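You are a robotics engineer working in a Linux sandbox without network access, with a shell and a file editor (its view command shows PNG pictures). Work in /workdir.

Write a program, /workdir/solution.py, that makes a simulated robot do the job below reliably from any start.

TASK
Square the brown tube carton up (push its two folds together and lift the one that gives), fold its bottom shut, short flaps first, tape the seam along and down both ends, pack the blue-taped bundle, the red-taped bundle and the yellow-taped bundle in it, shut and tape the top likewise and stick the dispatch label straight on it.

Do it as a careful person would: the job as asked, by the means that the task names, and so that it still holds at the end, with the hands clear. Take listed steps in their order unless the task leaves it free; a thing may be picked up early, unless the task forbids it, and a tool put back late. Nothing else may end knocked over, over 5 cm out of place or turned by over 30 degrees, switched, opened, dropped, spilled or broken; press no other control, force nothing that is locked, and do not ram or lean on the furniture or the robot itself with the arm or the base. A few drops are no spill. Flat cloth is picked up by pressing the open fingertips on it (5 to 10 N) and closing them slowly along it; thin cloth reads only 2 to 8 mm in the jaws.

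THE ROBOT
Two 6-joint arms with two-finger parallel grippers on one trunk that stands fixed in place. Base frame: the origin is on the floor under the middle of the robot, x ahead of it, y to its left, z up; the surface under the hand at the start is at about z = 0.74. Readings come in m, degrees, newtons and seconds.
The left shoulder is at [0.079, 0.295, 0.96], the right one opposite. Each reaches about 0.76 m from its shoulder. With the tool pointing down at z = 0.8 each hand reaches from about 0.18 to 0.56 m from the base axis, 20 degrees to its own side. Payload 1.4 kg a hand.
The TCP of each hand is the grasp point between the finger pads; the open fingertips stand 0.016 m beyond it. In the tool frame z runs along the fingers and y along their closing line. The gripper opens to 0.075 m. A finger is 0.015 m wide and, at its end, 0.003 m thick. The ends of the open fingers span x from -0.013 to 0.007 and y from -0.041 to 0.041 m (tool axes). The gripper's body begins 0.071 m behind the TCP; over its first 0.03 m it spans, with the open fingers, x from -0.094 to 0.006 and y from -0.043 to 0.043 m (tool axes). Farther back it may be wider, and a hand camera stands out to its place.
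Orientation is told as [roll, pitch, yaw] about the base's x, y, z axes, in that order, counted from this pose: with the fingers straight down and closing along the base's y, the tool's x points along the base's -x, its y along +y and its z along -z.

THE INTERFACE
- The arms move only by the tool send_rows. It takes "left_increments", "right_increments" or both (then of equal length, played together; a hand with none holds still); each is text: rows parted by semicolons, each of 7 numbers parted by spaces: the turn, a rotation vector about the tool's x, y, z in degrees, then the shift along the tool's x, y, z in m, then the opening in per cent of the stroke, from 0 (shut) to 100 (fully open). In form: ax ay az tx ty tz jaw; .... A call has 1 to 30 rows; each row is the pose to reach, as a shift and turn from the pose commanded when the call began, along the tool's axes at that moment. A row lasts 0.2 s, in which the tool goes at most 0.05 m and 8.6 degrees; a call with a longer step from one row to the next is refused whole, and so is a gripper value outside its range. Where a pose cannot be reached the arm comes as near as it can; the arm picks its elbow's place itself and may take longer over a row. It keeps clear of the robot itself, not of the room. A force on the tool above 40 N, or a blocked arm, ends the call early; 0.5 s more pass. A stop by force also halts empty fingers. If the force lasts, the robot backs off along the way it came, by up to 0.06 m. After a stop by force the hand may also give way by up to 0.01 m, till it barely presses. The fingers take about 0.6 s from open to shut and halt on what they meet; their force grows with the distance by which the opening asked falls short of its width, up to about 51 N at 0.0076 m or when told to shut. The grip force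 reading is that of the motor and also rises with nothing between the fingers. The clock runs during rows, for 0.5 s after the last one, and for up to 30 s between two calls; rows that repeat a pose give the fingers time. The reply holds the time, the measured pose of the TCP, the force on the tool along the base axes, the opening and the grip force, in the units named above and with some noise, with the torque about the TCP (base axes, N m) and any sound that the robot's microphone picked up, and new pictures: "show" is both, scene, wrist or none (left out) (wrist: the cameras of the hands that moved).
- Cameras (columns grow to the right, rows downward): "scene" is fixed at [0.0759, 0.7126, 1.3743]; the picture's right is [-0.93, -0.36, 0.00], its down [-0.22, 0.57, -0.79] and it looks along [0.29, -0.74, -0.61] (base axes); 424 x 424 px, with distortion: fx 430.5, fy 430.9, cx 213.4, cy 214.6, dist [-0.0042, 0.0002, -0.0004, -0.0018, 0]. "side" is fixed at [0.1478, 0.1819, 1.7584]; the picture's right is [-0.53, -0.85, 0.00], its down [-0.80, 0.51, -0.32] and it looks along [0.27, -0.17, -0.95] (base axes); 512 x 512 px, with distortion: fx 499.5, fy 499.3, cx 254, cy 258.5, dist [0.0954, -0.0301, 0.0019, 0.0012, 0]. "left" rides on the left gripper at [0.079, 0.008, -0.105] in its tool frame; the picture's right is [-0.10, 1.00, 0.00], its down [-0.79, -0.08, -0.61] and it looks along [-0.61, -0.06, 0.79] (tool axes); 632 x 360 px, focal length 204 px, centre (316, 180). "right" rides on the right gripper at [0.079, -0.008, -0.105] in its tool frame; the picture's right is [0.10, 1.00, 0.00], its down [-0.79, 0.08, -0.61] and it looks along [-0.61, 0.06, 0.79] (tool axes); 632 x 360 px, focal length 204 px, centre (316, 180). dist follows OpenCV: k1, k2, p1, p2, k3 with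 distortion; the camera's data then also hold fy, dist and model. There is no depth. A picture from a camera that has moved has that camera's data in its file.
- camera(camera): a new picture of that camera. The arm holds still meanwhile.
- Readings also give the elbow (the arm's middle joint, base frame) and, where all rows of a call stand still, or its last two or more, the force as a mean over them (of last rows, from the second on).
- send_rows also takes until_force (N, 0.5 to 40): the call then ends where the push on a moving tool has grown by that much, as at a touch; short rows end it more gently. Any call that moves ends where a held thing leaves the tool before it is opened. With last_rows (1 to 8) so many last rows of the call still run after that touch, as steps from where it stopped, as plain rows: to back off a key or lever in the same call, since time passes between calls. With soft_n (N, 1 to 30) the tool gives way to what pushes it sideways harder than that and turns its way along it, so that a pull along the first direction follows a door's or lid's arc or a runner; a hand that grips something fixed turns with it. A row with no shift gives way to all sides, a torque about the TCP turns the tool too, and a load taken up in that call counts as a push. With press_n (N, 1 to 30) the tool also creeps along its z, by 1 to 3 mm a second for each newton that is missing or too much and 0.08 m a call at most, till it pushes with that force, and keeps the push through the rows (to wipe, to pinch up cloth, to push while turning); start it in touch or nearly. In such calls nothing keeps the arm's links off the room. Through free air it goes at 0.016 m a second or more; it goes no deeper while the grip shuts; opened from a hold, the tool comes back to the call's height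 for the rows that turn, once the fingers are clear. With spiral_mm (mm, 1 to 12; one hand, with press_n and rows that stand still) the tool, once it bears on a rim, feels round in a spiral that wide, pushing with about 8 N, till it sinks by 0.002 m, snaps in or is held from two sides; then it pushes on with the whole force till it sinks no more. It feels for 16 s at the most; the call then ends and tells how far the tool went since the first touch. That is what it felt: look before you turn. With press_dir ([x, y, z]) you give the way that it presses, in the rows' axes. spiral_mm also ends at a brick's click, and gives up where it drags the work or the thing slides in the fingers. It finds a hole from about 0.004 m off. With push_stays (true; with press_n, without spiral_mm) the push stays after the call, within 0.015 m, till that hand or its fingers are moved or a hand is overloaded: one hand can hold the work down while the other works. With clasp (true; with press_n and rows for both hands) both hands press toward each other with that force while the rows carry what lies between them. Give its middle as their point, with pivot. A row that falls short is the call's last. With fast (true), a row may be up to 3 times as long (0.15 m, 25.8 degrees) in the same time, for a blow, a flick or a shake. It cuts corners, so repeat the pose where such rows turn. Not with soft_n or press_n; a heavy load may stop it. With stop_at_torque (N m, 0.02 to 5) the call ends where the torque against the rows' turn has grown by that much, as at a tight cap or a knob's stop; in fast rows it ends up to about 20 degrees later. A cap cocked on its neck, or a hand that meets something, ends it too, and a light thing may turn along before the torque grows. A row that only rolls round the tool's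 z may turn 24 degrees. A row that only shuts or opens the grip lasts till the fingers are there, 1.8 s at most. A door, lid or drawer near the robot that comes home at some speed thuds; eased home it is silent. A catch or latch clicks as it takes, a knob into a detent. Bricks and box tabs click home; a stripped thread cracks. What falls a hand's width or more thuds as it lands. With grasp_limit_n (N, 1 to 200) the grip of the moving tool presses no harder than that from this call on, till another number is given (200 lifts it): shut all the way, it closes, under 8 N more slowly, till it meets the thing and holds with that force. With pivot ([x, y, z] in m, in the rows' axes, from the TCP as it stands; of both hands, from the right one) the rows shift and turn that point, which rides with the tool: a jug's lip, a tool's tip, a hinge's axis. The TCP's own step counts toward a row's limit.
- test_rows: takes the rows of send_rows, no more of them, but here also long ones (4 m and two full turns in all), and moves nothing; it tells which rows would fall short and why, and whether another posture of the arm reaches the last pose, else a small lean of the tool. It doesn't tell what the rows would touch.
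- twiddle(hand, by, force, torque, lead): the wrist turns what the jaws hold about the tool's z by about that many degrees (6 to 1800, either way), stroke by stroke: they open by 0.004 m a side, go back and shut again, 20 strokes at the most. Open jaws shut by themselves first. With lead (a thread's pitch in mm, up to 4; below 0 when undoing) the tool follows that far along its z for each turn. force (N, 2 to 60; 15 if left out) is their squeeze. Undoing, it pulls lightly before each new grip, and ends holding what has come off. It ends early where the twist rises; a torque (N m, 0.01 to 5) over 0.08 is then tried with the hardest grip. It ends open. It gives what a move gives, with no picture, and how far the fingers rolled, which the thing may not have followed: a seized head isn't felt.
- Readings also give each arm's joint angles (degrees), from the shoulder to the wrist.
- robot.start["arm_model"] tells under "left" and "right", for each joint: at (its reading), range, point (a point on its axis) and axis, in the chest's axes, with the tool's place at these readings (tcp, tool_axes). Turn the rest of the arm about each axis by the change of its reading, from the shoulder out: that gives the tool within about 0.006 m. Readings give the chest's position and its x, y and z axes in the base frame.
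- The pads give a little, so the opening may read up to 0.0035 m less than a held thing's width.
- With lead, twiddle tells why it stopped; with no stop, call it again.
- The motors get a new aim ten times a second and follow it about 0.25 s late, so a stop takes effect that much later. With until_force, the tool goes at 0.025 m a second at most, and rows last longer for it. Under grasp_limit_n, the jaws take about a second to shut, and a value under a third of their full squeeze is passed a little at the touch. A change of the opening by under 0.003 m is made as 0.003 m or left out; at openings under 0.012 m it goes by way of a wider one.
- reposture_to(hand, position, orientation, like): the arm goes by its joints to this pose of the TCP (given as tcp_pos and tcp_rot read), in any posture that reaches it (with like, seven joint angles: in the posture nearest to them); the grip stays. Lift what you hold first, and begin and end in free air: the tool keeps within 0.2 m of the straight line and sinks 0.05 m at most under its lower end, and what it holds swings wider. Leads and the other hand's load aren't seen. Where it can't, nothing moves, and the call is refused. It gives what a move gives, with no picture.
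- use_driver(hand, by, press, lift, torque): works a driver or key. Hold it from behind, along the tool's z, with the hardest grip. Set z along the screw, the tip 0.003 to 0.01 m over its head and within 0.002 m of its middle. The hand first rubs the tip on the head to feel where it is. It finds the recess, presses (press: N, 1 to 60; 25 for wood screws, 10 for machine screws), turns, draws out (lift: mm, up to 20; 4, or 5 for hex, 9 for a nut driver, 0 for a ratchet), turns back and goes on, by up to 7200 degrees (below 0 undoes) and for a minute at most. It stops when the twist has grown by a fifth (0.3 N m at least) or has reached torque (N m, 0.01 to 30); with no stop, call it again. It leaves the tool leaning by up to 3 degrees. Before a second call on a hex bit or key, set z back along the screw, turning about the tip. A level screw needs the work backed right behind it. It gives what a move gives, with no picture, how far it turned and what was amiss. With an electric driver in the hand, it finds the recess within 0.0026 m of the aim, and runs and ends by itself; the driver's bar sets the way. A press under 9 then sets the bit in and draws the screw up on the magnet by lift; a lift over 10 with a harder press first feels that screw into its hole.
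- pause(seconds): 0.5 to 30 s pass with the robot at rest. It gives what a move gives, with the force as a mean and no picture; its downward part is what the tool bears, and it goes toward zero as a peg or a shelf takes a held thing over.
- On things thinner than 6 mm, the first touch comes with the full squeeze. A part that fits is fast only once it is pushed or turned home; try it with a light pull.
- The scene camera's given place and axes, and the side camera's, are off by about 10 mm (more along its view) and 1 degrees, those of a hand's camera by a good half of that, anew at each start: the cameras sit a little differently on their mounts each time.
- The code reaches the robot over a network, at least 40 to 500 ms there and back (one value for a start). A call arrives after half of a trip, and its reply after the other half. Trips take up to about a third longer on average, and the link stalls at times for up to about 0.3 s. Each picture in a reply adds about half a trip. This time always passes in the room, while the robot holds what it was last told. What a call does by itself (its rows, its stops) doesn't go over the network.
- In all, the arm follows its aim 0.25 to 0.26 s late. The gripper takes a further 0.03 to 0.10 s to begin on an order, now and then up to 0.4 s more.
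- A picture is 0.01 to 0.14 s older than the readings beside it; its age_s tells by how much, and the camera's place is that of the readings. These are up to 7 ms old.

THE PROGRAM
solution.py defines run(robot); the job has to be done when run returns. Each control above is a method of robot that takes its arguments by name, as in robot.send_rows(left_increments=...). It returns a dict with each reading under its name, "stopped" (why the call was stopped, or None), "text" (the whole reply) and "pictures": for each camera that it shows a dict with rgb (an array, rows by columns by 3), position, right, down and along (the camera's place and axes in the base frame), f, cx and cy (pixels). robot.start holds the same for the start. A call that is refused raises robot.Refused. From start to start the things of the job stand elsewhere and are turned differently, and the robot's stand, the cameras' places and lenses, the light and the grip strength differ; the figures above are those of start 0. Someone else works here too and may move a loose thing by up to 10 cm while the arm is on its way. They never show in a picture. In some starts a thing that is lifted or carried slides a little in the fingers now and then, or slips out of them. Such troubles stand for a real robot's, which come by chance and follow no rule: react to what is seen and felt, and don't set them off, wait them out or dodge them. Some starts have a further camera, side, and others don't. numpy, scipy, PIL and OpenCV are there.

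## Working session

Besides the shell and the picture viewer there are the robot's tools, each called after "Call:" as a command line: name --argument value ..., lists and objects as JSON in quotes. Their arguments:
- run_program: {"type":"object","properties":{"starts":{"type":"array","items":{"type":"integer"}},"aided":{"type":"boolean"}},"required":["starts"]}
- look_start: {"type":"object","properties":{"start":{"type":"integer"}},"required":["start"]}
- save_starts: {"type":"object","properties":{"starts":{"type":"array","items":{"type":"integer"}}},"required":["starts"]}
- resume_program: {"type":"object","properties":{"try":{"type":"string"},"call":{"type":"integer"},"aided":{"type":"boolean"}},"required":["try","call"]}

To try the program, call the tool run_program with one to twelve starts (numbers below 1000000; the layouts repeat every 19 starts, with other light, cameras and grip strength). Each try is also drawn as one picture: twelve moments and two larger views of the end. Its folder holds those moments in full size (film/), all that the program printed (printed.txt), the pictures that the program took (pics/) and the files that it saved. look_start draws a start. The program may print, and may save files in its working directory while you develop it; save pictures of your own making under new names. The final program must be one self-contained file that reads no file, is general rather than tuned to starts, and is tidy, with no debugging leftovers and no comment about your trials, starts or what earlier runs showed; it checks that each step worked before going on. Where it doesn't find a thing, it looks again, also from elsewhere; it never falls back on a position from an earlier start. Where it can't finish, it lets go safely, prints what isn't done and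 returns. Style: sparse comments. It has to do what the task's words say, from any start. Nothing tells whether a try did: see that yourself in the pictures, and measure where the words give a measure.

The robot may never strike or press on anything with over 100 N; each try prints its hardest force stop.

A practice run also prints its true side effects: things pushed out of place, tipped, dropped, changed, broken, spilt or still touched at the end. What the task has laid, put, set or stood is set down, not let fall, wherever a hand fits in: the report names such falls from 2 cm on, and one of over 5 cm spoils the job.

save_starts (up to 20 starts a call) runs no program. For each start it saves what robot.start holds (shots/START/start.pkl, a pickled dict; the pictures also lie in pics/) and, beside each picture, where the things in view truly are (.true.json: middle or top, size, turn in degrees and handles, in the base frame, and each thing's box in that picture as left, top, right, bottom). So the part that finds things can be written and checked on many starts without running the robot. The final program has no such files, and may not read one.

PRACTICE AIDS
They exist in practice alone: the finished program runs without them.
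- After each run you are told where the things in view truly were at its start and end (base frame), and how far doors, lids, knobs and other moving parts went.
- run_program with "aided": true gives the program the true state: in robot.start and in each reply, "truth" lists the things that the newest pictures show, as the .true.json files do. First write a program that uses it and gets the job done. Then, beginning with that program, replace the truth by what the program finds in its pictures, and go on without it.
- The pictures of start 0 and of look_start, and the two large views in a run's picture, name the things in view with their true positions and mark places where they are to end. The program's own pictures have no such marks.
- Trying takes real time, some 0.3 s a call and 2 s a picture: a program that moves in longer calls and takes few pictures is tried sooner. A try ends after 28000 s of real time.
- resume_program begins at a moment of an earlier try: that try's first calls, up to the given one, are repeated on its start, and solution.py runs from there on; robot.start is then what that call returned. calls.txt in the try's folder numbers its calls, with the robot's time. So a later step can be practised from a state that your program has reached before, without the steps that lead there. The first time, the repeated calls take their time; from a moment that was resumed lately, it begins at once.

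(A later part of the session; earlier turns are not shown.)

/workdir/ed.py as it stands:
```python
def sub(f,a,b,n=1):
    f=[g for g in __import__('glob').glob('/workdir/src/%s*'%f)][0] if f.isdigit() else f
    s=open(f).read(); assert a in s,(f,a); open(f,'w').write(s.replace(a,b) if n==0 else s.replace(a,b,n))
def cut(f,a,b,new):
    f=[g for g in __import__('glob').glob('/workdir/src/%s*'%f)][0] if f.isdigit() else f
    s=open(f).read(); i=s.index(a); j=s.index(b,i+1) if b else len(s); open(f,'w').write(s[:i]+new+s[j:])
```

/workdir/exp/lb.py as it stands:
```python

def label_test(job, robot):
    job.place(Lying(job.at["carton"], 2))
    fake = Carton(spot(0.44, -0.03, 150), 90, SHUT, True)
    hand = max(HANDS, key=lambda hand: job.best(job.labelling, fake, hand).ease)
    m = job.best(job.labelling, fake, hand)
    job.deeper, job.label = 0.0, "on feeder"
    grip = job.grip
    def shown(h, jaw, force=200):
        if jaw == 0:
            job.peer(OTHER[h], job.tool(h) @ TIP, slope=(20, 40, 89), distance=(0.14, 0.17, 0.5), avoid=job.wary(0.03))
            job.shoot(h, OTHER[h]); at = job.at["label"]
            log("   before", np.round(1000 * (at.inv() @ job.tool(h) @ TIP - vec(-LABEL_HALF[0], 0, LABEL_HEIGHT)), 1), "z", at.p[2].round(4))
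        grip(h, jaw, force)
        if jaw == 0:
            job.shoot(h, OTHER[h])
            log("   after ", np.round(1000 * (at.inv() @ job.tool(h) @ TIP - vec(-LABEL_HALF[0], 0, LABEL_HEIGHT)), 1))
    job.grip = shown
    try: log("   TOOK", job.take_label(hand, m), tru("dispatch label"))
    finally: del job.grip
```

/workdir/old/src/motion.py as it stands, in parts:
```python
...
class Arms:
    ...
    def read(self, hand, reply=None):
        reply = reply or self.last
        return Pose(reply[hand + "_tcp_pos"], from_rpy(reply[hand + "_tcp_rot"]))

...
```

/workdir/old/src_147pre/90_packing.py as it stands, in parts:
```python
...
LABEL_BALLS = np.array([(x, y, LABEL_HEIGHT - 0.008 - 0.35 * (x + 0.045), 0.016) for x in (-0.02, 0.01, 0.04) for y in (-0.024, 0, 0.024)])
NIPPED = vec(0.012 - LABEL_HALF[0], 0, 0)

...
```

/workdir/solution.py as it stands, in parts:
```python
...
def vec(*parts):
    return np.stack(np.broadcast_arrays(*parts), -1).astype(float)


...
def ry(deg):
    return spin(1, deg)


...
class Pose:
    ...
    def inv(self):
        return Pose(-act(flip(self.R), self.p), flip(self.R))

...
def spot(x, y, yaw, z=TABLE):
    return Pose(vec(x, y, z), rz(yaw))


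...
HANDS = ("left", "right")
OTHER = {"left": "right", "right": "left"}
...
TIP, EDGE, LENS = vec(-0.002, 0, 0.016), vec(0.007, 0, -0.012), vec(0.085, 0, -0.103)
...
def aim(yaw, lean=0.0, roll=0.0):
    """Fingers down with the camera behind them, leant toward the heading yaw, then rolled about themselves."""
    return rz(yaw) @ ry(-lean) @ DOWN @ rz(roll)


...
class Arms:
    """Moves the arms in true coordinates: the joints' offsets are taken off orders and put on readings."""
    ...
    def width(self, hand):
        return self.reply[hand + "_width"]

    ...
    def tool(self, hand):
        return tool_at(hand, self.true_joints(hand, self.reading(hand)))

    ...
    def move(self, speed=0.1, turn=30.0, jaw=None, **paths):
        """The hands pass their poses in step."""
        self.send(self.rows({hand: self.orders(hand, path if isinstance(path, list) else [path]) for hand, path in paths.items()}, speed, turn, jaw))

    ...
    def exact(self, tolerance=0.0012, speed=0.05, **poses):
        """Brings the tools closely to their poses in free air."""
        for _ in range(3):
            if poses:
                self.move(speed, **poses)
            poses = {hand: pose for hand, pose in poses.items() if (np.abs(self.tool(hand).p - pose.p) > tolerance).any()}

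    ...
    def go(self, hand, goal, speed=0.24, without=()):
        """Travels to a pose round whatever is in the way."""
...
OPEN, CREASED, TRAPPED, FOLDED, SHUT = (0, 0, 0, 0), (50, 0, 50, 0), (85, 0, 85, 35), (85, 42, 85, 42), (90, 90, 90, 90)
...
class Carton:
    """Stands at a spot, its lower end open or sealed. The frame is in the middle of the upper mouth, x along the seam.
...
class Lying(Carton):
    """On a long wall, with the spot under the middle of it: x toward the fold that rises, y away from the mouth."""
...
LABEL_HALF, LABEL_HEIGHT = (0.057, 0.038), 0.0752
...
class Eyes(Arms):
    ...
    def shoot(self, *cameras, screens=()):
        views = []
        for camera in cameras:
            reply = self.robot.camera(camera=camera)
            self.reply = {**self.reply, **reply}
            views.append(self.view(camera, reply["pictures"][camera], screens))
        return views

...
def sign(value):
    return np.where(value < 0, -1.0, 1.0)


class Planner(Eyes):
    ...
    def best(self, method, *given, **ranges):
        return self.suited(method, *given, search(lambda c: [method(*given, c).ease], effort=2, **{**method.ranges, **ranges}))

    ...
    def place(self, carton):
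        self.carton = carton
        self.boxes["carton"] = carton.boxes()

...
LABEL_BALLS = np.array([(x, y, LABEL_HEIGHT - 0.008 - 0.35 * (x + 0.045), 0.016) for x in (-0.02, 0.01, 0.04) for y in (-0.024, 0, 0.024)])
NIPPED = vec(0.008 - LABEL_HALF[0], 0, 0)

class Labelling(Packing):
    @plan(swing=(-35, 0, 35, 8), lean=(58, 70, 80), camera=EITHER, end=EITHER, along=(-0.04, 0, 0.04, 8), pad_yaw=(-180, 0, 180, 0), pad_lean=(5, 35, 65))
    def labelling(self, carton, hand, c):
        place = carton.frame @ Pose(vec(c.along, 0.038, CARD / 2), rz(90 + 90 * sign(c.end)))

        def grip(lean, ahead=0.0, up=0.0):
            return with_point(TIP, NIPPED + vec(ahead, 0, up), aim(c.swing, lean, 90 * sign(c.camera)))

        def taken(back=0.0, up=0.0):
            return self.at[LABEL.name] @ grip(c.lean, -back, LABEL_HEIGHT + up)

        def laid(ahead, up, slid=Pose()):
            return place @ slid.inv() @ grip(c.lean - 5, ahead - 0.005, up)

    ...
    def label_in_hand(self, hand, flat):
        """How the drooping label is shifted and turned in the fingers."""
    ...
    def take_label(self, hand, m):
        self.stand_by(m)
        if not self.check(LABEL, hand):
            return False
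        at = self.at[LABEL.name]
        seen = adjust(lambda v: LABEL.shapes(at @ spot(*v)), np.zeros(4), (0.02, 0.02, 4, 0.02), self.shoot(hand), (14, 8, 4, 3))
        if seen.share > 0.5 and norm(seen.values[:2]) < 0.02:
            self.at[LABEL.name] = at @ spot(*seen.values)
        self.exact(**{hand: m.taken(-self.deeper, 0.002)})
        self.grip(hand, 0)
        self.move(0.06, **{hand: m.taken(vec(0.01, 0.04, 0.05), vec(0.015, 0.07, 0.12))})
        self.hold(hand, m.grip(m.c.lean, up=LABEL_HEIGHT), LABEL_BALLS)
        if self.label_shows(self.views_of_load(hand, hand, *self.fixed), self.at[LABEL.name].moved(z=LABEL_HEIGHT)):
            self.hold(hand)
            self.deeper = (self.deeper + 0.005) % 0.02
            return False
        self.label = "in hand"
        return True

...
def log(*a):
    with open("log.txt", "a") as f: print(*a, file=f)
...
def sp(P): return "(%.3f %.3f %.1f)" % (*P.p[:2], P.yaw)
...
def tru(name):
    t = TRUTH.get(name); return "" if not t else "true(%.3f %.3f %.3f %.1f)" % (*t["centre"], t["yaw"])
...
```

Call:
run_program --starts '[98,88,91,95]' --aided true

```text
start 98: the program ran to its end; ended at 76 s after 49 calls; force stops 0; side effects: none; picture: runs/147_start98/film.png
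truly, at the start (base frame, m): brown tube carton middle [0.482, 0.205, 0.742], turned -42.0 degrees; blue-taped bundle middle [0.378, 0.347, 0.758], turned -43.0 degrees; brown tube carton inside top [0.452, 0.172, 0.823], turned -42.0 degrees; red-taped bundle middle [0.323, 0.437, 0.758], turned -38.0 degrees; yellow-taped bundle middle [0.235, 0.526, 0.758], turned -31.0 degrees; dispatch label middle [0.759, 0.217, 0.815], turned -45.0 degrees; brown tube carton left bottom flap middle [0.393, 0.168, 0.748], turned to 0.0 degrees (shut 90.0, open 0.0); brown tube carton front bottom flap middle [0.42, 0.138, 0.742], turned to 0.0 degrees (shut 90.0, open 0.0); brown tube carton left wall middle [0.452, 0.232, 0.748], turned to 2.0 degrees (shut 90.0, open 0.0); brown tube carton left top flap middle [0.511, 0.297, 0.748], turned to 0.0 degrees (shut 90.0, open 0.0); brown tube carton back bottom flap middle [0.538, 0.03, 0.751], turned to 0.0 degrees (shut 90.0, open 0.0); brown tube carton right bottom flap middle [0.571, 0.006, 0.745], turned to -0.0 degrees (shut 90.0, open 0.0); brown tube carton front top flap middle [0.543, 0.273, 0.742], turned to 0.0 degrees (shut 90.0, open 0.0); brown tube carton back wall middle [0.6, 0.097, 0.751], turned to 178.0 degrees (shut 90.0, open 0.0); brown tube carton right wall middle [0.63, 0.07, 0.745], turned to 2.0 degrees (shut 90.0, open 0.0); leaflet middle [0.601, 0.538, 0.873], turned -47.0 degrees
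truly, at the end (base frame, m): brown tube carton middle [0.482, 0.205, 0.742], turned -42.0 degrees; blue-taped bundle middle [0.378, 0.347, 0.758], turned -43.0 degrees; brown tube carton inside top [0.452, 0.172, 0.823], turned -42.0 degrees; red-taped bundle middle [0.323, 0.437, 0.758], turned -38.0 degrees; yellow-taped bundle middle [0.235, 0.526, 0.758], turned -31.0 degrees; dispatch label middle [0.759, 0.217, 0.815], turned -45.0 degrees; brown tube carton left bottom flap middle [0.393, 0.168, 0.748], turned to 0.0 degrees (shut 90.0, open 0.0); brown tube carton front bottom flap middle [0.42, 0.138, 0.742], turned to 0.0 degrees (shut 90.0, open 0.0); brown tube carton left wall middle [0.452, 0.232, 0.748], turned to 2.0 degrees (shut 90.0, open 0.0); brown tube carton left top flap middle [0.511, 0.297, 0.748], turned to 0.0 degrees (shut 90.0, open 0.0); brown tube carton front top flap middle [0.543, 0.273, 0.742], turned to 0.0 degrees (shut 90.0, open 0.0); brown tube carton back bottom flap middle [0.538, 0.03, 0.751], turned to 0.0 degrees (shut 90.0, open 0.0); brown tube carton back wall middle [0.6, 0.097, 0.751], turned to 178.0 degrees (shut 90.0, open 0.0); brown tube carton right bottom flap middle [0.571, 0.006, 0.745], turned to -0.0 degrees (shut 90.0, open 0.0); brown tube carton right wall middle [0.63, 0.07, 0.745], turned to 2.0 degrees (shut 90.0, open 0.0); brown tube carton back top flap middle [0.661, 0.165, 0.751], turned to 0.0 degrees (shut 90.0, open 0.0)
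truly, parts that move: brown tube carton left bottom flap turns from 90 (shut) to 0 (open) degrees: 0 at the start, 0 to 0 on the way, 0 at the end; brown tube carton front bottom flap turns from 90 (shut) to 0 (open) degrees: 0 at the start, 0 to 0 on the way, 0 at the end; brown tube carton left wall turns from 90 (shut) to 0 (open) degrees: 2 at the start, 2 to 2 on the way, 2 at the end; brown tube carton left top flap turns from 90 (shut) to 0 (open) degrees: 0 at the start, 0 to 0 on the way, 0 at the end; brown tube carton back bottom flap turns from 90 (shut) to 0 (open) degrees: 0 at the start, 0 to 0 on the way, 0 at the end; brown tube carton right bottom flap turns from 90 (shut) to 0 (open) degrees: -0 at the start, -0 to -0 on the way, -0 at the end; brown tube carton front top flap turns from 90 (shut) to 0 (open) degrees: 0 at the start, 0 to 0 on the way, 0 at the end; brown tube carton back wall turns from 90 (shut) to 0 (open) degrees: 178 at the start, 178 to 178 on the way, 178 at the end
 robot.n, state_of(job)); exec(stage if "(" in stage else "job.%s()" % stage)
                                                                                     ~~~~^^^^^^^^^^^^^^^^^^^^^^^^^^^^^^^^^^^^^^^^^^^^^^^
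  File "<string>", line 1, in <module>
  File "solution.py", line 2717, in label_test
    try: log("   TOOK", job.take_label(hand, m), tru("dispatch label"))
                        ~~~~~~~~~~~~~~^^^^^^^^^
  File "solution.py", line 2606, in g
    if before: before(name, a, k)
               ~~~~~~^^^^^^^^^^^^
  File "solution.py", line 2617, in checkpoint
    save("ck_%d.pkl" % robot.n, state_of(job))
    ~~~~^^^^^^^^^^^^^^^^^^^^^^^^^^^^^^^^^^^^^^
  File "solution.py", line 2574, in save
    def save(name, o): pickle.dump(pack(o), open(name, "wb"))
                       ~~~~~~~~~~~^^^^^^^^^^^^^^^^^^^^^^^^^^^
AttributeError: Can't get local object 'label_test.<locals>.shown'

start 88: the program ran to its end; ended at 76 s after 48 calls; force stops 0; side effects: none; picture: runs/147_start88/film.png
truly, at the start (base frame, m): brown tube carton middle [0.259, -0.168, 0.742], turned -91.0 degrees; blue-taped bundle middle [0.517, -0.104, 0.758], turned -2.0 degrees; brown tube carton inside top [0.215, -0.167, 0.823], turned -91.0 degrees; red-taped bundle middle [0.27, 0.018, 0.758], turned 76.0 degrees; yellow-taped bundle middle [0.457, 0.207, 0.758], turned -115.0 degrees; dispatch label middle [0.5, -0.422, 0.815], turned -91.0 degrees; brown tube carton back top flap middle [0.348, -0.329, 0.751], turned to 0.0 degrees (shut 90.0, open 0.0); brown tube carton back wall middle [0.257, -0.328, 0.751], turned to 178.0 degrees (shut 90.0, open 0.0); brown tube carton front top flap middle [0.351, -0.169, 0.742], turned to 0.0 degrees (shut 90.0, open 0.0); label feeder middle [0.526, -0.422, 0.777], turned -91.0 degrees; brown tube carton back bottom flap middle [0.166, -0.327, 0.751], turned to 0.0 degrees (shut 90.0, open 0.0); brown tube carton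 left wall middle [0.26, -0.128, 0.748], turned to 2.0 degrees (shut 90.0, open 0.0); brown tube carton left top flap middle [0.347, -0.129, 0.748], turned to 0.0 degrees (shut 90.0, open 0.0); brown tube carton left bottom flap middle [0.172, -0.127, 0.748], turned to 0.0 degrees (shut 90.0, open 0.0); brown tube carton front bottom flap middle [0.168, -0.167, 0.742], turned to 0.0 degrees (shut 90.0, open 0.0); blue tape gun middle [0.343, -0.598, 0.769], turned 5.0 degrees
truly, at the end (base frame, m): blue-taped bundle middle [0.517, -0.104, 0.758], turned -2.0 degrees; brown tube carton inside top [0.215, -0.167, 0.823], turned -91.0 degrees; red-taped bundle middle [0.27, 0.018, 0.758], turned 76.0 degrees; yellow-taped bundle middle [0.457, 0.207, 0.758], turned -115.0 degrees; dispatch label middle [0.5, -0.422, 0.815], turned -91.0 degrees; brown tube carton back top flap middle [0.348, -0.329, 0.751], turned to 0.0 degrees (shut 90.0, open 0.0); brown tube carton front top flap middle [0.351, -0.169, 0.742], turned to 0.0 degrees (shut 90.0, open 0.0); brown tube carton back wall middle [0.257, -0.328, 0.751], turned to 178.0 degrees (shut 90.0, open 0.0); brown tube carton left top flap middle [0.347, -0.129, 0.748], turned to 0.0 degrees (shut 90.0, open 0.0); brown tube carton left wall middle [0.26, -0.128, 0.748], turned to 2.0 degrees (shut 90.0, open 0.0); brown tube carton back bottom flap middle [0.166, -0.327, 0.751], turned to 0.0 degrees (shut 90.0, open 0.0); brown tube carton front bottom flap middle [0.168, -0.167, 0.742], turned to 0.0 degrees (shut 90.0, open 0.0); brown tube carton left bottom flap middle [0.172, -0.127, 0.748], turned to 0.0 degrees (shut 90.0, open 0.0); label feeder middle [0.526, -0.422, 0.777], turned -91.0 degrees;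 leaflet middle [0.664, -0.102, 0.873], turned -92.0 degrees; blue tape gun middle [0.343, -0.598, 0.769], turned 5.0 degrees
truly, parts that move: brown tube carton back top flap turns from 90 (shut) to 0 (open) degrees: 0 at the start, 0 to 0 on the way, 0 at the end; brown tube carton back wall turns from 90 (shut) to 0 (open) degrees: 178 at the start, 178 to 178 on the way, 178 at the end; brown tube carton front top flap turns from 90 (shut) to 0 (open) degrees: 0 at the start, 0 to 0 on the way, 0 at the end; brown tube carton back bottom flap turns from 90 (shut) to 0 (open) degrees: 0 at the start, 0 to 0 on the way, 0 at the end; brown tube carton left wall turns from 90 (shut) to 0 (open) degrees: 2 at the start, 2 to 2 on the way, 2 at the end; brown tube carton left top flap turns from 90 (shut) to 0 (open) degrees: 0 at the start, 0 to 0 on the way, 0 at the end; brown tube carton left bottom flap turns from 90 (shut) to 0 (open) degrees: 0 at the start, 0 to 0 on the way, 0 at the end; brown tube carton front bottom flap turns from 90 (shut) to 0 (open) degrees: 0 at the start, 0 to 0 on the way, 0 at the end
 robot.n, state_of(job)); exec(stage if "(" in stage else "job.%s()" % stage)
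                                                                                     ~~~~^^^^^^^^^^^^^^^^^^^^^^^^^^^^^^^^^^^^^^^^^^^^^^^
  File "<string>", line 1, in <module>
  File "solution.py", line 2717, in label_test
    try: log("   TOOK", job.take_label(hand, m), tru("dispatch label"))
                        ~~~~~~~~~~~~~~^^^^^^^^^
  File "solution.py", line 2606, in g
    if before: before(name, a, k)
               ~~~~~~^^^^^^^^^^^^
  File "solution.py", line 2617, in checkpoint
    save("ck_%d.pkl" % robot.n, state_of(job))
    ~~~~^^^^^^^^^^^^^^^^^^^^^^^^^^^^^^^^^^^^^^
  File "solution.py", line 2574, in save
    def save(name, o): pickle.dump(pack(o), open(name, "wb"))
                       ~~~~~~~~~~~^^^^^^^^^^^^^^^^^^^^^^^^^^^
AttributeError: Can't get local object 'label_test.<locals>.shown'

start 91: the program ran to its end; ended at 94 s after 50 calls; force stops 0; side effects: none; picture: runs/147_start91/film.png
truly, at the start (base frame, m): brown tube carton middle [0.432, -0.115, 0.742], turned -73.0 degrees; blue-taped bundle middle [0.57, 0.088, 0.758], turned 103.0 degrees; brown tube carton inside top [0.39, -0.129, 0.823], turned -73.0 degrees; red-taped bundle middle [0.53, 0.165, 0.758], turned -90.0 degrees; yellow-taped bundle middle [0.44, 0.263, 0.758], turned -94.0 degrees; dispatch label middle [0.679, -0.331, 0.815], turned -97.0 degrees; brown tube carton left bottom flap middle [0.337, -0.103, 0.748], turned to 0.0 degrees (shut 90.0, open 0.0); brown tube carton front bottom flap middle [0.345, -0.142, 0.742], turned to 0.0 degrees (shut 90.0, open 0.0); brown tube carton left wall middle [0.42, -0.077, 0.748], turned to 2.0 degrees (shut 90.0, open 0.0); brown tube carton back bottom flap middle [0.393, -0.295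, 0.751], turned to 0.0 degrees (shut 90.0, open 0.0); brown tube carton back wall middle [0.48, -0.268, 0.751], turned to 178.0 degrees (shut 90.0, open 0.0); brown tube carton left top flap middle [0.504, -0.051, 0.748], turned to 0.0 degrees (shut 90.0, open 0.0); brown tube carton front top flap middle [0.519, -0.088, 0.742], turned to 0.0 degrees (shut 90.0, open 0.0); brown tube carton back top flap middle [0.567, -0.241, 0.751], turned to 0.0 degrees (shut 90.0, open 0.0); leaflet middle [0.0, 0.799, 0.873], turned 0.0 degrees
truly, at the end (base frame, m): brown tube carton middle [0.432, -0.115, 0.742], turned -73.0 degrees; blue-taped bundle middle [0.57, 0.088, 0.758], turned 103.0 degrees; brown tube carton inside top [0.39, -0.129, 0.823], turned -73.0 degrees; red-taped bundle middle [0.53, 0.165, 0.758], turned -90.0 degrees; yellow-taped bundle middle [0.44, 0.263, 0.758], turned -94.0 degrees; dispatch label middle [0.679, -0.331, 0.815], turned -97.0 degrees; brown tube carton left bottom flap middle [0.337, -0.103, 0.748], turned to 0.0 degrees (shut 90.0, open 0.0); brown tube carton front bottom flap middle [0.345, -0.142, 0.742], turned to 0.0 degrees (shut 90.0, open 0.0); brown tube carton left wall middle [0.42, -0.077, 0.748], turned to 2.0 degrees (shut 90.0, open 0.0); brown tube carton left top flap middle [0.504, -0.051, 0.748], turned to 0.0 degrees (shut 90.0, open 0.0); brown tube carton back bottom flap middle [0.393, -0.295, 0.751], turned to 0.0 degrees (shut 90.0, open 0.0); brown tube carton front top flap middle [0.519, -0.088, 0.742], turned to 0.0 degrees (shut 90.0, open 0.0); brown tube carton back wall middle [0.48, -0.268, 0.751], turned to 178.0 degrees (shut 90.0, open 0.0); brown tube carton back top flap middle [0.567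, -0.241, 0.751], turned to 0.0 degrees (shut 90.0, open 0.0)
truly, parts that move: brown tube carton left bottom flap turns from 90 (shut) to 0 (open) degrees: 0 at the start, 0 to 0 on the way, 0 at the end; brown tube carton front bottom flap turns from 90 (shut) to 0 (open) degrees: 0 at the start, 0 to 0 on the way, 0 at the end; brown tube carton left wall turns from 90 (shut) to 0 (open) degrees: 2 at the start, 2 to 2 on the way, 2 at the end; brown tube carton back bottom flap turns from 90 (shut) to 0 (open) degrees: 0 at the start, 0 to 0 on the way, 0 at the end; brown tube carton back wall turns from 90 (shut) to 0 (open) degrees: 178 at the start, 178 to 178 on the way, 178 at the end; brown tube carton left top flap turns from 90 (shut) to 0 (open) degrees: 0 at the start, 0 to 0 on the way, 0 at the end; brown tube carton front top flap turns from 90 (shut) to 0 (open) degrees: 0 at the start, 0 to 0 on the way, 0 at the end; brown tube carton back top flap turns from 90 (shut) to 0 (open) degrees: 0 at the start, 0 to 0 on the way, 0 at the end
 robot.n, state_of(job)); exec(stage if "(" in stage else "job.%s()" % stage)
                                                                                     ~~~~^^^^^^^^^^^^^^^^^^^^^^^^^^^^^^^^^^^^^^^^^^^^^^^
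  File "<string>", line 1, in <module>
  File "solution.py", line 2717, in label_test
    try: log("   TOOK", job.take_label(hand, m), tru("dispatch label"))
                        ~~~~~~~~~~~~~~^^^^^^^^^
  File "solution.py", line 2606, in g
    if before: before(name, a, k)
               ~~~~~~^^^^^^^^^^^^
  File "solution.py", line 2617, in checkpoint
    save("ck_%d.pkl" % robot.n, state_of(job))
    ~~~~^^^^^^^^^^^^^^^^^^^^^^^^^^^^^^^^^^^^^^
  File "solution.py", line 2574, in save
    def save(name, o): pickle.dump(pack(o), open(name, "wb"))
                       ~~~~~~~~~~~^^^^^^^^^^^^^^^^^^^^^^^^^^^
AttributeError: Can't get local object 'label_test.<locals>.shown'

start 95: the program ran to its end; ended at 91 s after 50 calls; force stops 0; side effects: none; picture: runs/147_start95/film.png
truly, at the start (base frame, m): brown tube carton middle [0.345, -0.054, 0.742], turned -101.0 degrees; blue-taped bundle middle [0.341, 0.131, 0.758], turned -95.0 degrees; brown tube carton inside top [0.301, -0.046, 0.823], turned -101.0 degrees; red-taped bundle middle [0.407, 0.256, 0.758], turned -101.0 degrees; yellow-taped bundle middle [0.415, 0.342, 0.758], turned 91.0 degrees; dispatch label middle [0.518, -0.234, 0.815], turned -88.0 degrees; brown tube carton back wall middle [0.315, -0.211, 0.751], turned to 178.0 degrees (shut 90.0, open 0.0); brown tube carton left wall middle [0.352, -0.015, 0.748], turned to 2.0 degrees (shut 90.0, open 0.0); brown tube carton front bottom flap middle [0.255, -0.037, 0.742], turned to 0.0 degrees (shut 90.0, open 0.0); brown tube carton back bottom flap middle [0.225, -0.194, 0.751], turned to 0.0 degrees (shut 90.0, open 0.0); brown tube carton left bottom flap middle [0.267, 0.002, 0.748], turned to 0.0 degrees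 (shut 90.0, open 0.0); brown tube carton front top flap middle [0.434, -0.071, 0.742], turned to 0.0 degrees (shut 90.0, open 0.0); brown tube carton back top flap middle [0.404, -0.228, 0.751], turned to 0.0 degrees (shut 90.0, open 0.0); brown tube carton left top flap middle [0.438, -0.031, 0.748], turned to 0.0 degrees (shut 90.0, open 0.0); label feeder middle [0.543, -0.233, 0.777], turned -88.0 degrees; blue tape gun middle [0.343, -0.448, 0.769], turned 5.0 degrees
truly, at the end (base frame, m): brown tube carton middle [0.345, -0.054, 0.742], turned -101.0 degrees; blue-taped bundle middle [0.341, 0.131, 0.758], turned -95.0 degrees; brown tube carton inside top [0.301, -0.046, 0.823], turned -101.0 degrees; red-taped bundle middle [0.407, 0.256, 0.758], turned -101.0 degrees; yellow-taped bundle middle [0.415, 0.342, 0.758], turned 91.0 degrees; dispatch label middle [0.518, -0.234, 0.815], turned -88.0 degrees; brown tube carton back bottom flap middle [0.225, -0.194, 0.751], turned to 0.0 degrees (shut 90.0, open 0.0); brown tube carton front bottom flap middle [0.255, -0.037, 0.742], turned to 0.0 degrees (shut 90.0, open 0.0); brown tube carton back wall middle [0.315, -0.211, 0.751], turned to 178.0 degrees (shut 90.0, open 0.0); brown tube carton left bottom flap middle [0.267, 0.002, 0.748], turned to 0.0 degrees (shut 90.0, open 0.0); brown tube carton left wall middle [0.352, -0.015, 0.748], turned to 2.0 degrees (shut 90.0, open 0.0); brown tube carton back top flap middle [0.404, -0.228, 0.751], turned to 0.0 degrees (shut 90.0, open 0.0); brown tube carton front top flap middle [0.434, -0.071, 0.742], turned to 0.0 degrees (shut 90.0, open 0.0); brown tube carton left top flap middle [0.438, -0.031, 0.748], turned to 0.0 degrees (shut 90.0, open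 0.0); blue tape gun middle [0.343, -0.448, 0.769], turned 5.0 degrees; label feeder middle [0.543, -0.233, 0.777], turned -88.0 degrees
truly, parts that move: brown tube carton back wall turns from 90 (shut) to 0 (open) degrees: 178 at the start, 178 to 178 on the way, 178 at the end; brown tube carton left wall turns from 90 (shut) to 0 (open) degrees: 2 at the start, 2 to 2 on the way, 2 at the end; brown tube carton front bottom flap turns from 90 (shut) to 0 (open) degrees: 0 at the start, 0 to 0 on the way, 0 at the end; brown tube carton back bottom flap turns from 90 (shut) to 0 (open) degrees: 0 at the start, 0 to 0 on the way, 0 at the end; brown tube carton left bottom flap turns from 90 (shut) to 0 (open) degrees: 0 at the start, 0 to 0 on the way, 0 at the end; brown tube carton front top flap turns from 90 (shut) to 0 (open) degrees: 0 at the start, 0 to 0 on the way, 0 at the end; brown tube carton back top flap turns from 90 (shut) to 0 (open) degrees: 0 at the start, 0 to 0 on the way, 0 at the end; brown tube carton left top flap turns from 90 (shut) to 0 (open) degrees: 0 at the start, 0 to 0 on the way, 0 at the end
 robot.n, state_of(job)); exec(stage if "(" in stage else "job.%s()" % stage)
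                                                                                     ~~~~^^^^^^^^^^^^^^^^^^^^^^^^^^^^^^^^^^^^^^^^^^^^^^^
  File "<string>", line 1, in <module>
  File "solution.py", line 2717, in label_test
    try: log("   TOOK", job.take_label(hand, m), tru("dispatch label"))
                        ~~~~~~~~~~~~~~^^^^^^^^^
  File "solution.py", line 2606, in g
    if before: before(name, a, k)
               ~~~~~~^^^^^^^^^^^^
  File "solution.py", line 2617, in checkpoint
    save("ck_%d.pkl" % robot.n, state_of(job))
    ~~~~^^^^^^^^^^^^^^^^^^^^^^^^^^^^^^^^^^^^^^
  File "solution.py", line 2574, in save
    def save(name, o): pickle.dump(pack(o), open(name, "wb"))
                       ~~~~~~~~~~~^^^^^^^^^^^^^^^^^^^^^^^^^^^
AttributeError: Can't get local object 'label_test.<locals>.shown'
```

```bash
cd /workdir; sed -i 's/    job.grip = shown/    type(job).grip = lambda self, *a: shown(*a)/; s/    finally: del job.grip/    finally: pass/' exp/lb.py; for s in 98 88 91 95; do ls runs/147_start$s | grep ck_ | tr '\n' ' '; done;  EXP=exp/lb.py python3 go.py 'label_test(job, robot)' 147_start98 49 'label_test(job, robot)' 147_start91 50; ls -la runs/147_start98/ck_49.pkl
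```

```text
ck_0.pkl ck_49.pkl ck_0.pkl ck_48.pkl ck_0.pkl ck_50.pkl ck_0.pkl ck_50.pkl -rw-r--r-- 1 agent agent 280631 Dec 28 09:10 runs/147_start98/ck_49.pkl
```

Call:
resume_program --try "147_start98" --call 49 --aided true

```text
start 98: the program ran to its end; ended at 100 s after 17 calls; force stops 0; side effects: tc label is still touched; picture: runs/148_start98/film.png
truly, at the start (base frame, m): brown tube carton middle [0.482, 0.205, 0.742], turned -42.0 degrees; blue-taped bundle middle [0.378, 0.347, 0.758], turned -43.0 degrees; brown tube carton inside top [0.452, 0.172, 0.823], turned -42.0 degrees; red-taped bundle middle [0.323, 0.437, 0.758], turned -38.0 degrees; yellow-taped bundle middle [0.235, 0.526, 0.758], turned -31.0 degrees; dispatch label middle [0.759, 0.217, 0.815], turned -45.0 degrees; brown tube carton left bottom flap middle [0.393, 0.168, 0.748], turned to 0.0 degrees (shut 90.0, open 0.0); brown tube carton front bottom flap middle [0.42, 0.138, 0.742], turned to 0.0 degrees (shut 90.0, open 0.0); brown tube carton left wall middle [0.452, 0.232, 0.748], turned to 2.0 degrees (shut 90.0, open 0.0); brown tube carton left top flap middle [0.511, 0.297, 0.748], turned to 0.0 degrees (shut 90.0, open 0.0); brown tube carton back bottom flap middle [0.538, 0.03, 0.751], turned to 0.0 degrees (shut 90.0, open 0.0); brown tube carton right bottom flap middle [0.571, 0.006, 0.745], turned to -0.0 degrees (shut 90.0, open 0.0); brown tube carton front top flap middle [0.543, 0.273, 0.742], turned to 0.0 degrees (shut 90.0, open 0.0); brown tube carton back wall middle [0.6, 0.097, 0.751], turned to 178.0 degrees (shut 90.0, open 0.0); brown tube carton right wall middle [0.63, 0.07, 0.745], turned to 2.0 degrees (shut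 90.0, open 0.0); leaflet middle [0.601, 0.538, 0.873], turned -47.0 degrees
truly, at the end (base frame, m): brown tube carton middle [0.482, 0.205, 0.742], turned -42.0 degrees; blue-taped bundle middle [0.378, 0.347, 0.758], turned -43.0 degrees; brown tube carton inside top [0.452, 0.172, 0.823], turned -42.0 degrees; red-taped bundle middle [0.323, 0.437, 0.758], turned -38.0 degrees; yellow-taped bundle middle [0.235, 0.526, 0.758], turned -31.0 degrees; dispatch label middle [0.726, 0.185, 0.85], turned -49.0 degrees; brown tube carton back top flap middle [0.661, 0.165, 0.751], turned to 0.0 degrees (shut 90.0, open 0.0); brown tube carton right top flap middle [0.689, 0.135, 0.745], turned to -0.0 degrees (shut 90.0, open 0.0); brown tube carton back wall middle [0.6, 0.097, 0.751], turned to 178.0 degrees (shut 90.0, open 0.0); label feeder middle [0.777, 0.235, 0.777], turned -45.0 degrees; brown tube carton right wall middle [0.63, 0.07, 0.745], turned to 2.0 degrees (shut 90.0, open 0.0); blue tape gun middle [0.772, -0.074, 0.769], turned 50.0 degrees; brown tube carton right bottom flap middle [0.571, 0.006, 0.745], turned to -0.0 degrees (shut 90.0, open 0.0); brown tube carton back bottom flap middle [0.538, 0.03, 0.751], turned to 0.0 degrees (shut 90.0, open 0.0); brown tube carton front top flap middle [0.543, 0.273, 0.742], turned to 0.0 degrees (shut 90.0, open 0.0); brown tube carton left top flap middle [0.511, 0.297, 0.748], turned to 0.0 degrees (shut 90.0, open 0.0)
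truly, parts that move: brown tube carton left bottom flap turns from 90 (shut) to 0 (open) degrees: 0 at the start, 0 to 0 on the way, 0 at the end; brown tube carton front bottom flap turns from 90 (shut) to 0 (open) degrees: 0 at the start, 0 to 0 on the way, 0 at the end; brown tube carton left wall turns from 90 (shut) to 0 (open) degrees: 2 at the start, 2 to 2 on the way, 2 at the end; brown tube carton left top flap turns from 90 (shut) to 0 (open) degrees: 0 at the start, 0 to 0 on the way, 0 at the end; brown tube carton back bottom flap turns from 90 (shut) to 0 (open) degrees: 0 at the start, 0 to 0 on the way, 0 at the end; brown tube carton right bottom flap turns from 90 (shut) to 0 (open) degrees: -0 at the start, -0 to -0 on the way, -0 at the end; brown tube carton front top flap turns from 90 (shut) to 0 (open) degrees: 0 at the start, 0 to 0 on the way, 0 at the end; brown tube carton back wall turns from 90 (shut) to 0 (open) degrees: 178 at the start, 178 to 178 on the way, 178 at the end
TROUBLE label_test(job, robot) a move was cut short (out of reach)
```

Call:
resume_program --try "147_start91" --call 50 --aided true

```text
start 91: the program ran to its end; ended at 116 s after 11 calls; force stops 0; side effects: none; picture: runs/149_start91/film.png
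truly, at the start (base frame, m): brown tube carton middle [0.432, -0.115, 0.742], turned -73.0 degrees; blue-taped bundle middle [0.57, 0.088, 0.758], turned 103.0 degrees; brown tube carton inside top [0.39, -0.129, 0.823], turned -73.0 degrees; red-taped bundle middle [0.53, 0.165, 0.758], turned -90.0 degrees; yellow-taped bundle middle [0.44, 0.263, 0.758], turned -94.0 degrees; dispatch label middle [0.679, -0.331, 0.815], turned -97.0 degrees; brown tube carton left bottom flap middle [0.337, -0.103, 0.748], turned to 0.0 degrees (shut 90.0, open 0.0); brown tube carton front bottom flap middle [0.345, -0.142, 0.742], turned to 0.0 degrees (shut 90.0, open 0.0); brown tube carton left wall middle [0.42, -0.077, 0.748], turned to 2.0 degrees (shut 90.0, open 0.0); brown tube carton back bottom flap middle [0.393, -0.295, 0.751], turned to 0.0 degrees (shut 90.0, open 0.0); brown tube carton back wall middle [0.48, -0.268, 0.751], turned to 178.0 degrees (shut 90.0, open 0.0); brown tube carton left top flap middle [0.504, -0.051, 0.748], turned to 0.0 degrees (shut 90.0, open 0.0); brown tube carton front top flap middle [0.519, -0.088, 0.742], turned to 0.0 degrees (shut 90.0, open 0.0); brown tube carton back top flap middle [0.567, -0.241, 0.751], turned to 0.0 degrees (shut 90.0, open 0.0); leaflet middle [0.0, 0.799, 0.873], turned 0.0 degrees
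truly, at the end (base frame, m): brown tube carton middle [0.432, -0.115, 0.742], turned -73.0 degrees; blue-taped bundle middle [0.57, 0.088, 0.758], turned 103.0 degrees; brown tube carton inside top [0.39, -0.129, 0.823], turned -73.0 degrees; red-taped bundle middle [0.53, 0.165, 0.758], turned -90.0 degrees; yellow-taped bundle middle [0.44, 0.263, 0.758], turned -94.0 degrees; dispatch label middle [0.679, -0.331, 0.815], turned -97.0 degrees; label feeder middle [0.705, -0.334, 0.777], turned -97.0 degrees; brown tube carton back top flap middle [0.567, -0.241, 0.751], turned to 0.0 degrees (shut 90.0, open 0.0); brown tube carton back wall middle [0.48, -0.268, 0.751], turned to 178.0 degrees (shut 90.0, open 0.0); blue tape gun middle [0.493, -0.498, 0.769], turned 5.0 degrees; brown tube carton back bottom flap middle [0.393, -0.295, 0.751], turned to 0.0 degrees (shut 90.0, open 0.0); brown tube carton front top flap middle [0.519, -0.088, 0.742], turned to 0.0 degrees (shut 90.0, open 0.0); brown tube carton left top flap middle [0.504, -0.051, 0.748], turned to 0.0 degrees (shut 90.0, open 0.0); brown tube carton left wall middle [0.42, -0.077, 0.748], turned to 2.0 degrees (shut 90.0, open 0.0); brown tube carton front bottom flap middle [0.345, -0.142, 0.742], turned to 0.0 degrees (shut 90.0, open 0.0); brown tube carton left bottom flap middle [0.337, -0.103, 0.748], turned to 0.0 degrees (shut 90.0, open 0.0)
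truly, parts that move: brown tube carton left bottom flap turns from 90 (shut) to 0 (open) degrees: 0 at the start, 0 to 0 on the way, 0 at the end; brown tube carton front bottom flap turns from 90 (shut) to 0 (open) degrees: 0 at the start, 0 to 0 on the way, 0 at the end; brown tube carton left wall turns from 90 (shut) to 0 (open) degrees: 2 at the start, 2 to 2 on the way, 2 at the end; brown tube carton back bottom flap turns from 90 (shut) to 0 (open) degrees: 0 at the start, 0 to 0 on the way, 0 at the end; brown tube carton back wall turns from 90 (shut) to 0 (open) degrees: 178 at the start, 178 to 178 on the way, 178 at the end; brown tube carton left top flap turns from 90 (shut) to 0 (open) degrees: 0 at the start, 0 to 0 on the way, 0 at the end; brown tube carton front top flap turns from 90 (shut) to 0 (open) degrees: 0 at the start, 0 to 0 on the way, 0 at the end; brown tube carton back top flap turns from 90 (shut) to 0 (open) degrees: 0 at the start, 0 to 0 on the way, 0 at the end
```

```bash
cd /workdir; cut -c1-220 runs/148_start98/log.txt; echo; cut -c1-220 runs/149_start91/log.txt; ls runs/148_start98/pics | grep png | tail -8
```

```text
  49 == label_test(job, robot)
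  49   plan labelling 31 [swing=-18.2 lean=65.5 camera=0.472 end=0.587 along=0.000728 pad_yaw=125 pad_lean=35] 0.4s
  49   plan labelling -40 [swing=4.99 lean=78.3 camera=-0.727 end=0.86 along=0.000288 pad_yaw=-65.1 pad_lean=35.4] 0.4s
  49   plan labelling 31 [swing=-18.2 lean=65.5 camera=0.472 end=0.587 along=0.000728 pad_yaw=125 pad_lean=35] 0.4s
  49 TAKE_LABEL left namespace(ease=np.fl  t=76
  51     L[274 401 983.3] f[ 0.  -0.   0.3] r1 w26.4 b(378 347 758 -43) car(482 205 742 -42) bb0 bt0 fb0 ft0 lb0 lt0 lw2 rb-0 lab(759 217 815 -45) r(323 437 758 -38) y(235 526 758 -31)
  55   check label True (0.747 0.211 44.4) true(0.759 0.217 0.815 -45.0)
  57     L[712 179 815.6] f[-0.3  0.2 -0.7] r8 w26.4 gun(772 -74 769 50) rt-0 fee(777 235 777 -45)
  58     L[712 176 815.5] f[-0.4  0.1 -0.3] r9 w26.4 
  59     L[713 177 815.8] f[-0.3  0.3 -0.4] r4 w26.4 
   before [8.  1.3 1.4] z 0.7389
  63     L[715 177 824.7] f[ 1.   0.5 -2.4] r8 w0.0 lab(761 217 824 -47)
   after  [ 8.8 -0.8 10.6]
   <66 send_rows> left hand out of reach, approached as far as the arm can: row 9 (row 9: the arm would meet the other arm; short by 0.006 m and 0.0
  66     L[687 150 876.1] f[0. 0. 0.] r2 w0.0 lab(726 185 850 -49)
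  66  TROUBLE in move: a move was cut short (out of reach)
  66 END t=100 cpu=2 MB=125

  50 == label_test(job, robot)
  50   plan labelling -91 [swing=-26.5 lean=78.7 camera=-0.106 end=0.443 along=2.39e-05 pad_yaw=4.62 pad_lean=34.3] 0.4s
  50   plan labelling 35 [swing=9.3 lean=70.6 camera=-0.928 end=0.911 along=0.00228 pad_yaw=-55.3 pad_lean=40.8] 0.4s
  50   plan labelling 35 [swing=9.3 lean=70.6 camera=-0.928 end=0.911 along=0.00228 pad_yaw=-55.3 pad_lean=40.8] 0.4s
  50 TAKE_LABEL right namespace(ease=np.fl  t=93
  51     R[246 -66 955.3] f[-0.2  0.1  0.4] r1 w25.9 b(570 88 758 103) car(432 -115 742 -73) bb0 bt0 fb0 ft0 lb0 lt0 lw2 lab(679 -331 815 -97) r(530 165 758 -90) y(440 263 758 -94)
  61   check label False (0.661 -0.351 -8.0) true(0.679 -0.331 0.815 -97.0)
   TOOK False true(0.679 -0.331 0.815 -97.0)
  61 END t=114 cpu=2 MB=128
065_left.png
066_scene.png
067_side.png
068_left.png
074_left.png
075_right.png
077_left.png
078_right.png
```

```bash
cd /workdir; cat > p.py <<'E'
import cv2, numpy as np, glob
d='runs/148_start98/pics/'
ims=[]
for f,box in (('074_left',(80,230,230,410)),('077_left',(80,230,230,410)),('075_right',(60,260,200,440)),('078_right',(60,260,200,440))):
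    im=cv2.imread(d+f+'.png')[box[0]:box[1],box[2]:box[3]].astype(float)/255
    im=np.uint8(255*np.clip(im,0,1)**0.55)
    ims.append(cv2.resize(im,(720,600),interpolation=cv2.INTER_CUBIC))
cv2.imwrite('v/a.png',np.vstack([np.hstack(ims[:2]),np.hstack(ims[2:])]))
E
./py p.py
```

```text
(no output)
```

View /workdir/v/a.png

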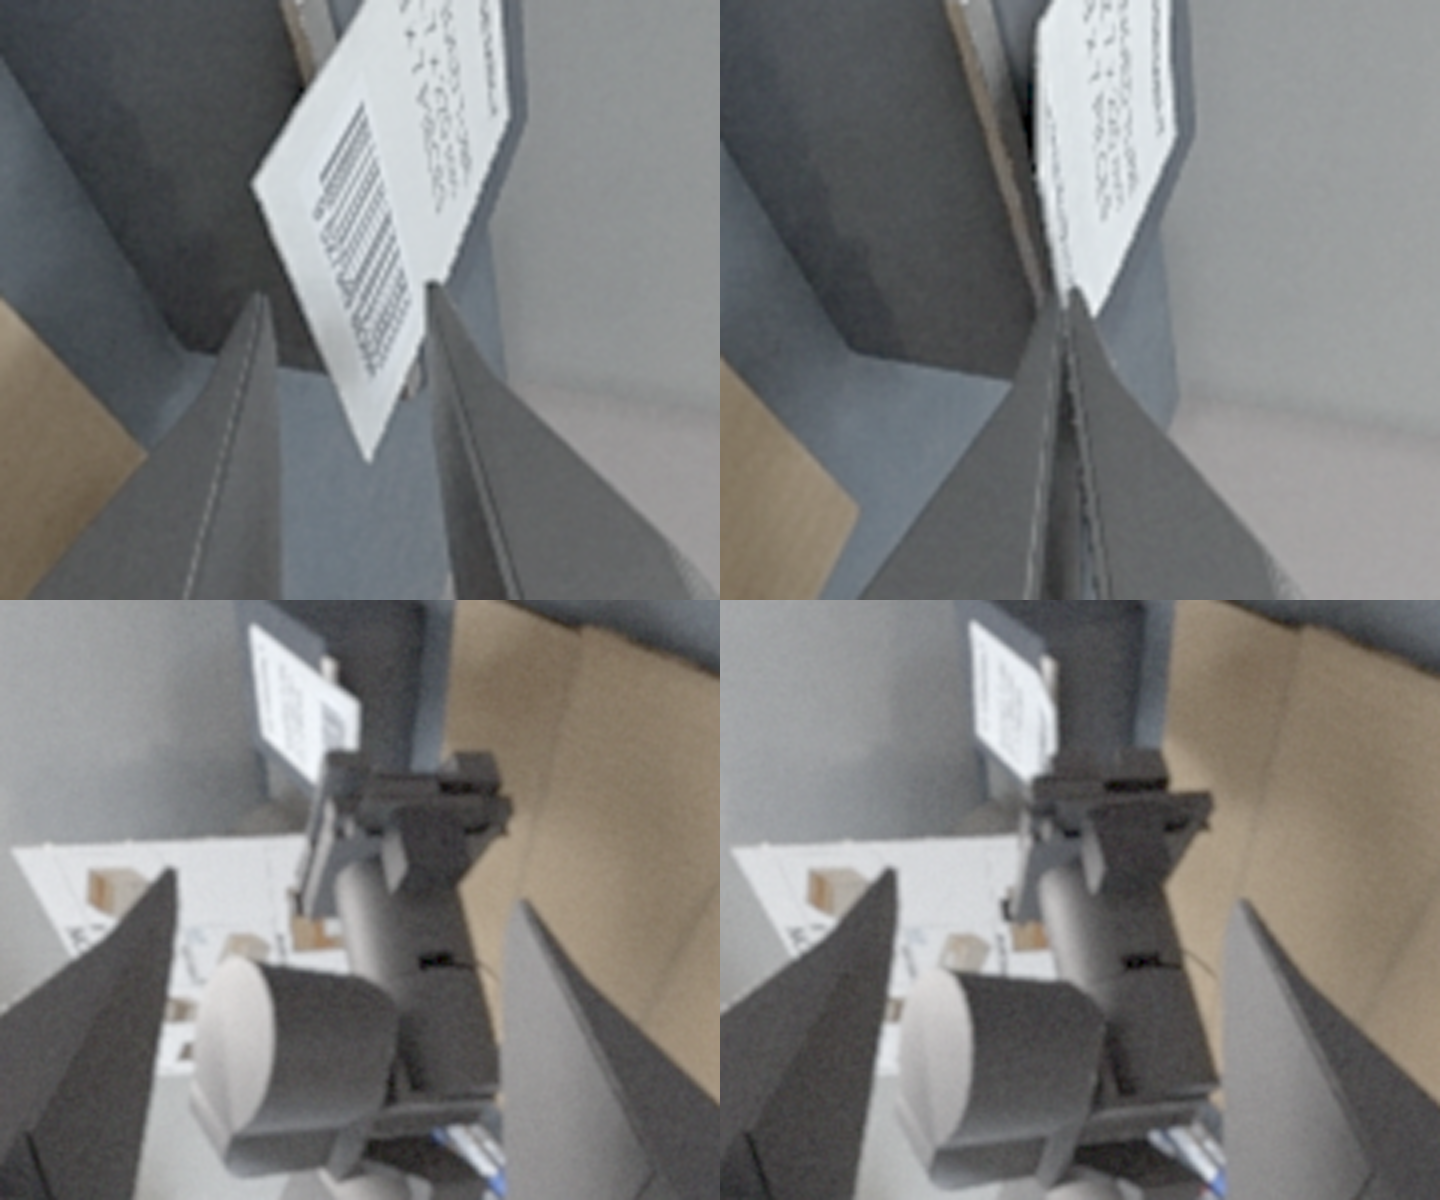

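```bash
cd /workdir; cat > e1.py <<'E'
from ed import *
sub('90','NIPPED = vec(0.008 - LABEL_HALF[0], 0, 0)','NIPPED = vec(0.012 - LABEL_HALF[0], 0, 0)')
sub('90','aim(c.swing, lean, 90 * sign(c.camera)))','ry(90 - lean) @ aim(c.swing, 90, 90 * sign(c.camera)))')
sub('90','lean=(58, 70, 80), camera','lean=(55, 70, 80), camera')
sub('90','''        self.exact(**{hand: m.taken(-self.deeper, 0.002)})
        self.grip(hand, 0)
''','''        self.move(0.05, **{hand: m.taken(-self.deeper)})
        self.exact(**{hand: m.taken(-self.deeper, 0.007)})
        self.grip(hand, 0)
        if self.width(hand) > 0.002:
            self.grip(hand, 35)
            self.move(0.05, **{hand: m.ready[hand][0]})
            self.deeper = -0.004
            return False
''')
E
./py e1.py; cat > exp/lb.py <<'E'

def label_test(job, robot, **k):
    job.place(Lying(job.at["carton"], 2))
    fake = Carton(spot(0.44, -0.03, 150), 90, SHUT, True)
    hand = max(HANDS, key=lambda hand: job.best(job.labelling, fake, hand).ease)
    m = job.best(job.labelling, fake, hand, **k)
    job.deeper, job.label = 0.0, "on feeder"
    grip = job.grip
    def shown(h, jaw, force=200):
        at = job.at["label"]
        if jaw == 0:
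            job.shoot(h)
            log("   before", np.round(1000 * (at.inv() @ job.tool(h) @ TIP - vec(-LABEL_HALF[0], 0, LABEL_HEIGHT)), 1), "z", at.p[2].round(4))
        grip(h, jaw, force)
        if jaw == 0:
            job.shoot(h)
            log("   after ", np.round(1000 * (at.inv() @ job.tool(h) @ TIP - vec(-LABEL_HALF[0], 0, LABEL_HEIGHT)), 1))
    type(job).grip = lambda self, *a: shown(*a)
    for _ in range(3):
        if job.take_label(hand, m): break
    log("   TOOK", job.label, tru("dispatch label"))
    type(job).grip = lambda self, *a: Arms.grip(self, *a)
    job.go(hand, m.laid(0.02, 0.09), 0.15); job.grip(OTHER[hand], 30)
    flat = job.tool(hand) @ m.grip(90).inv()
    job.label_in_hand(hand, flat); log("   flat", sp(flat), flat.p[2])
E
EXP=exp/lb.py python3 go.py 'label_test(job, robot, swing=-35.0, lean=58.0, camera=-1.0)' 147_start98 49 'label_test(job, robot, swing=30.0)' 147_start91 50; ./py - <<'E'
exec(open('/workdir/solution.py').read().split('# ======================= development')[0])
np.set_printoptions(precision=3, suppress=True)
print(aim(0,65,90)-ry(25)@aim(0,90,90)); print((ry(25)@aim(35,90,90)))
E
```

```text
[[ 0. -0.  0.]
 [ 0.  0.  0.]
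 [-0.  0.  0.]]
[[-0.52   0.423  0.742]
 [ 0.819  0.     0.574]
 [ 0.242  0.906 -0.346]]
```

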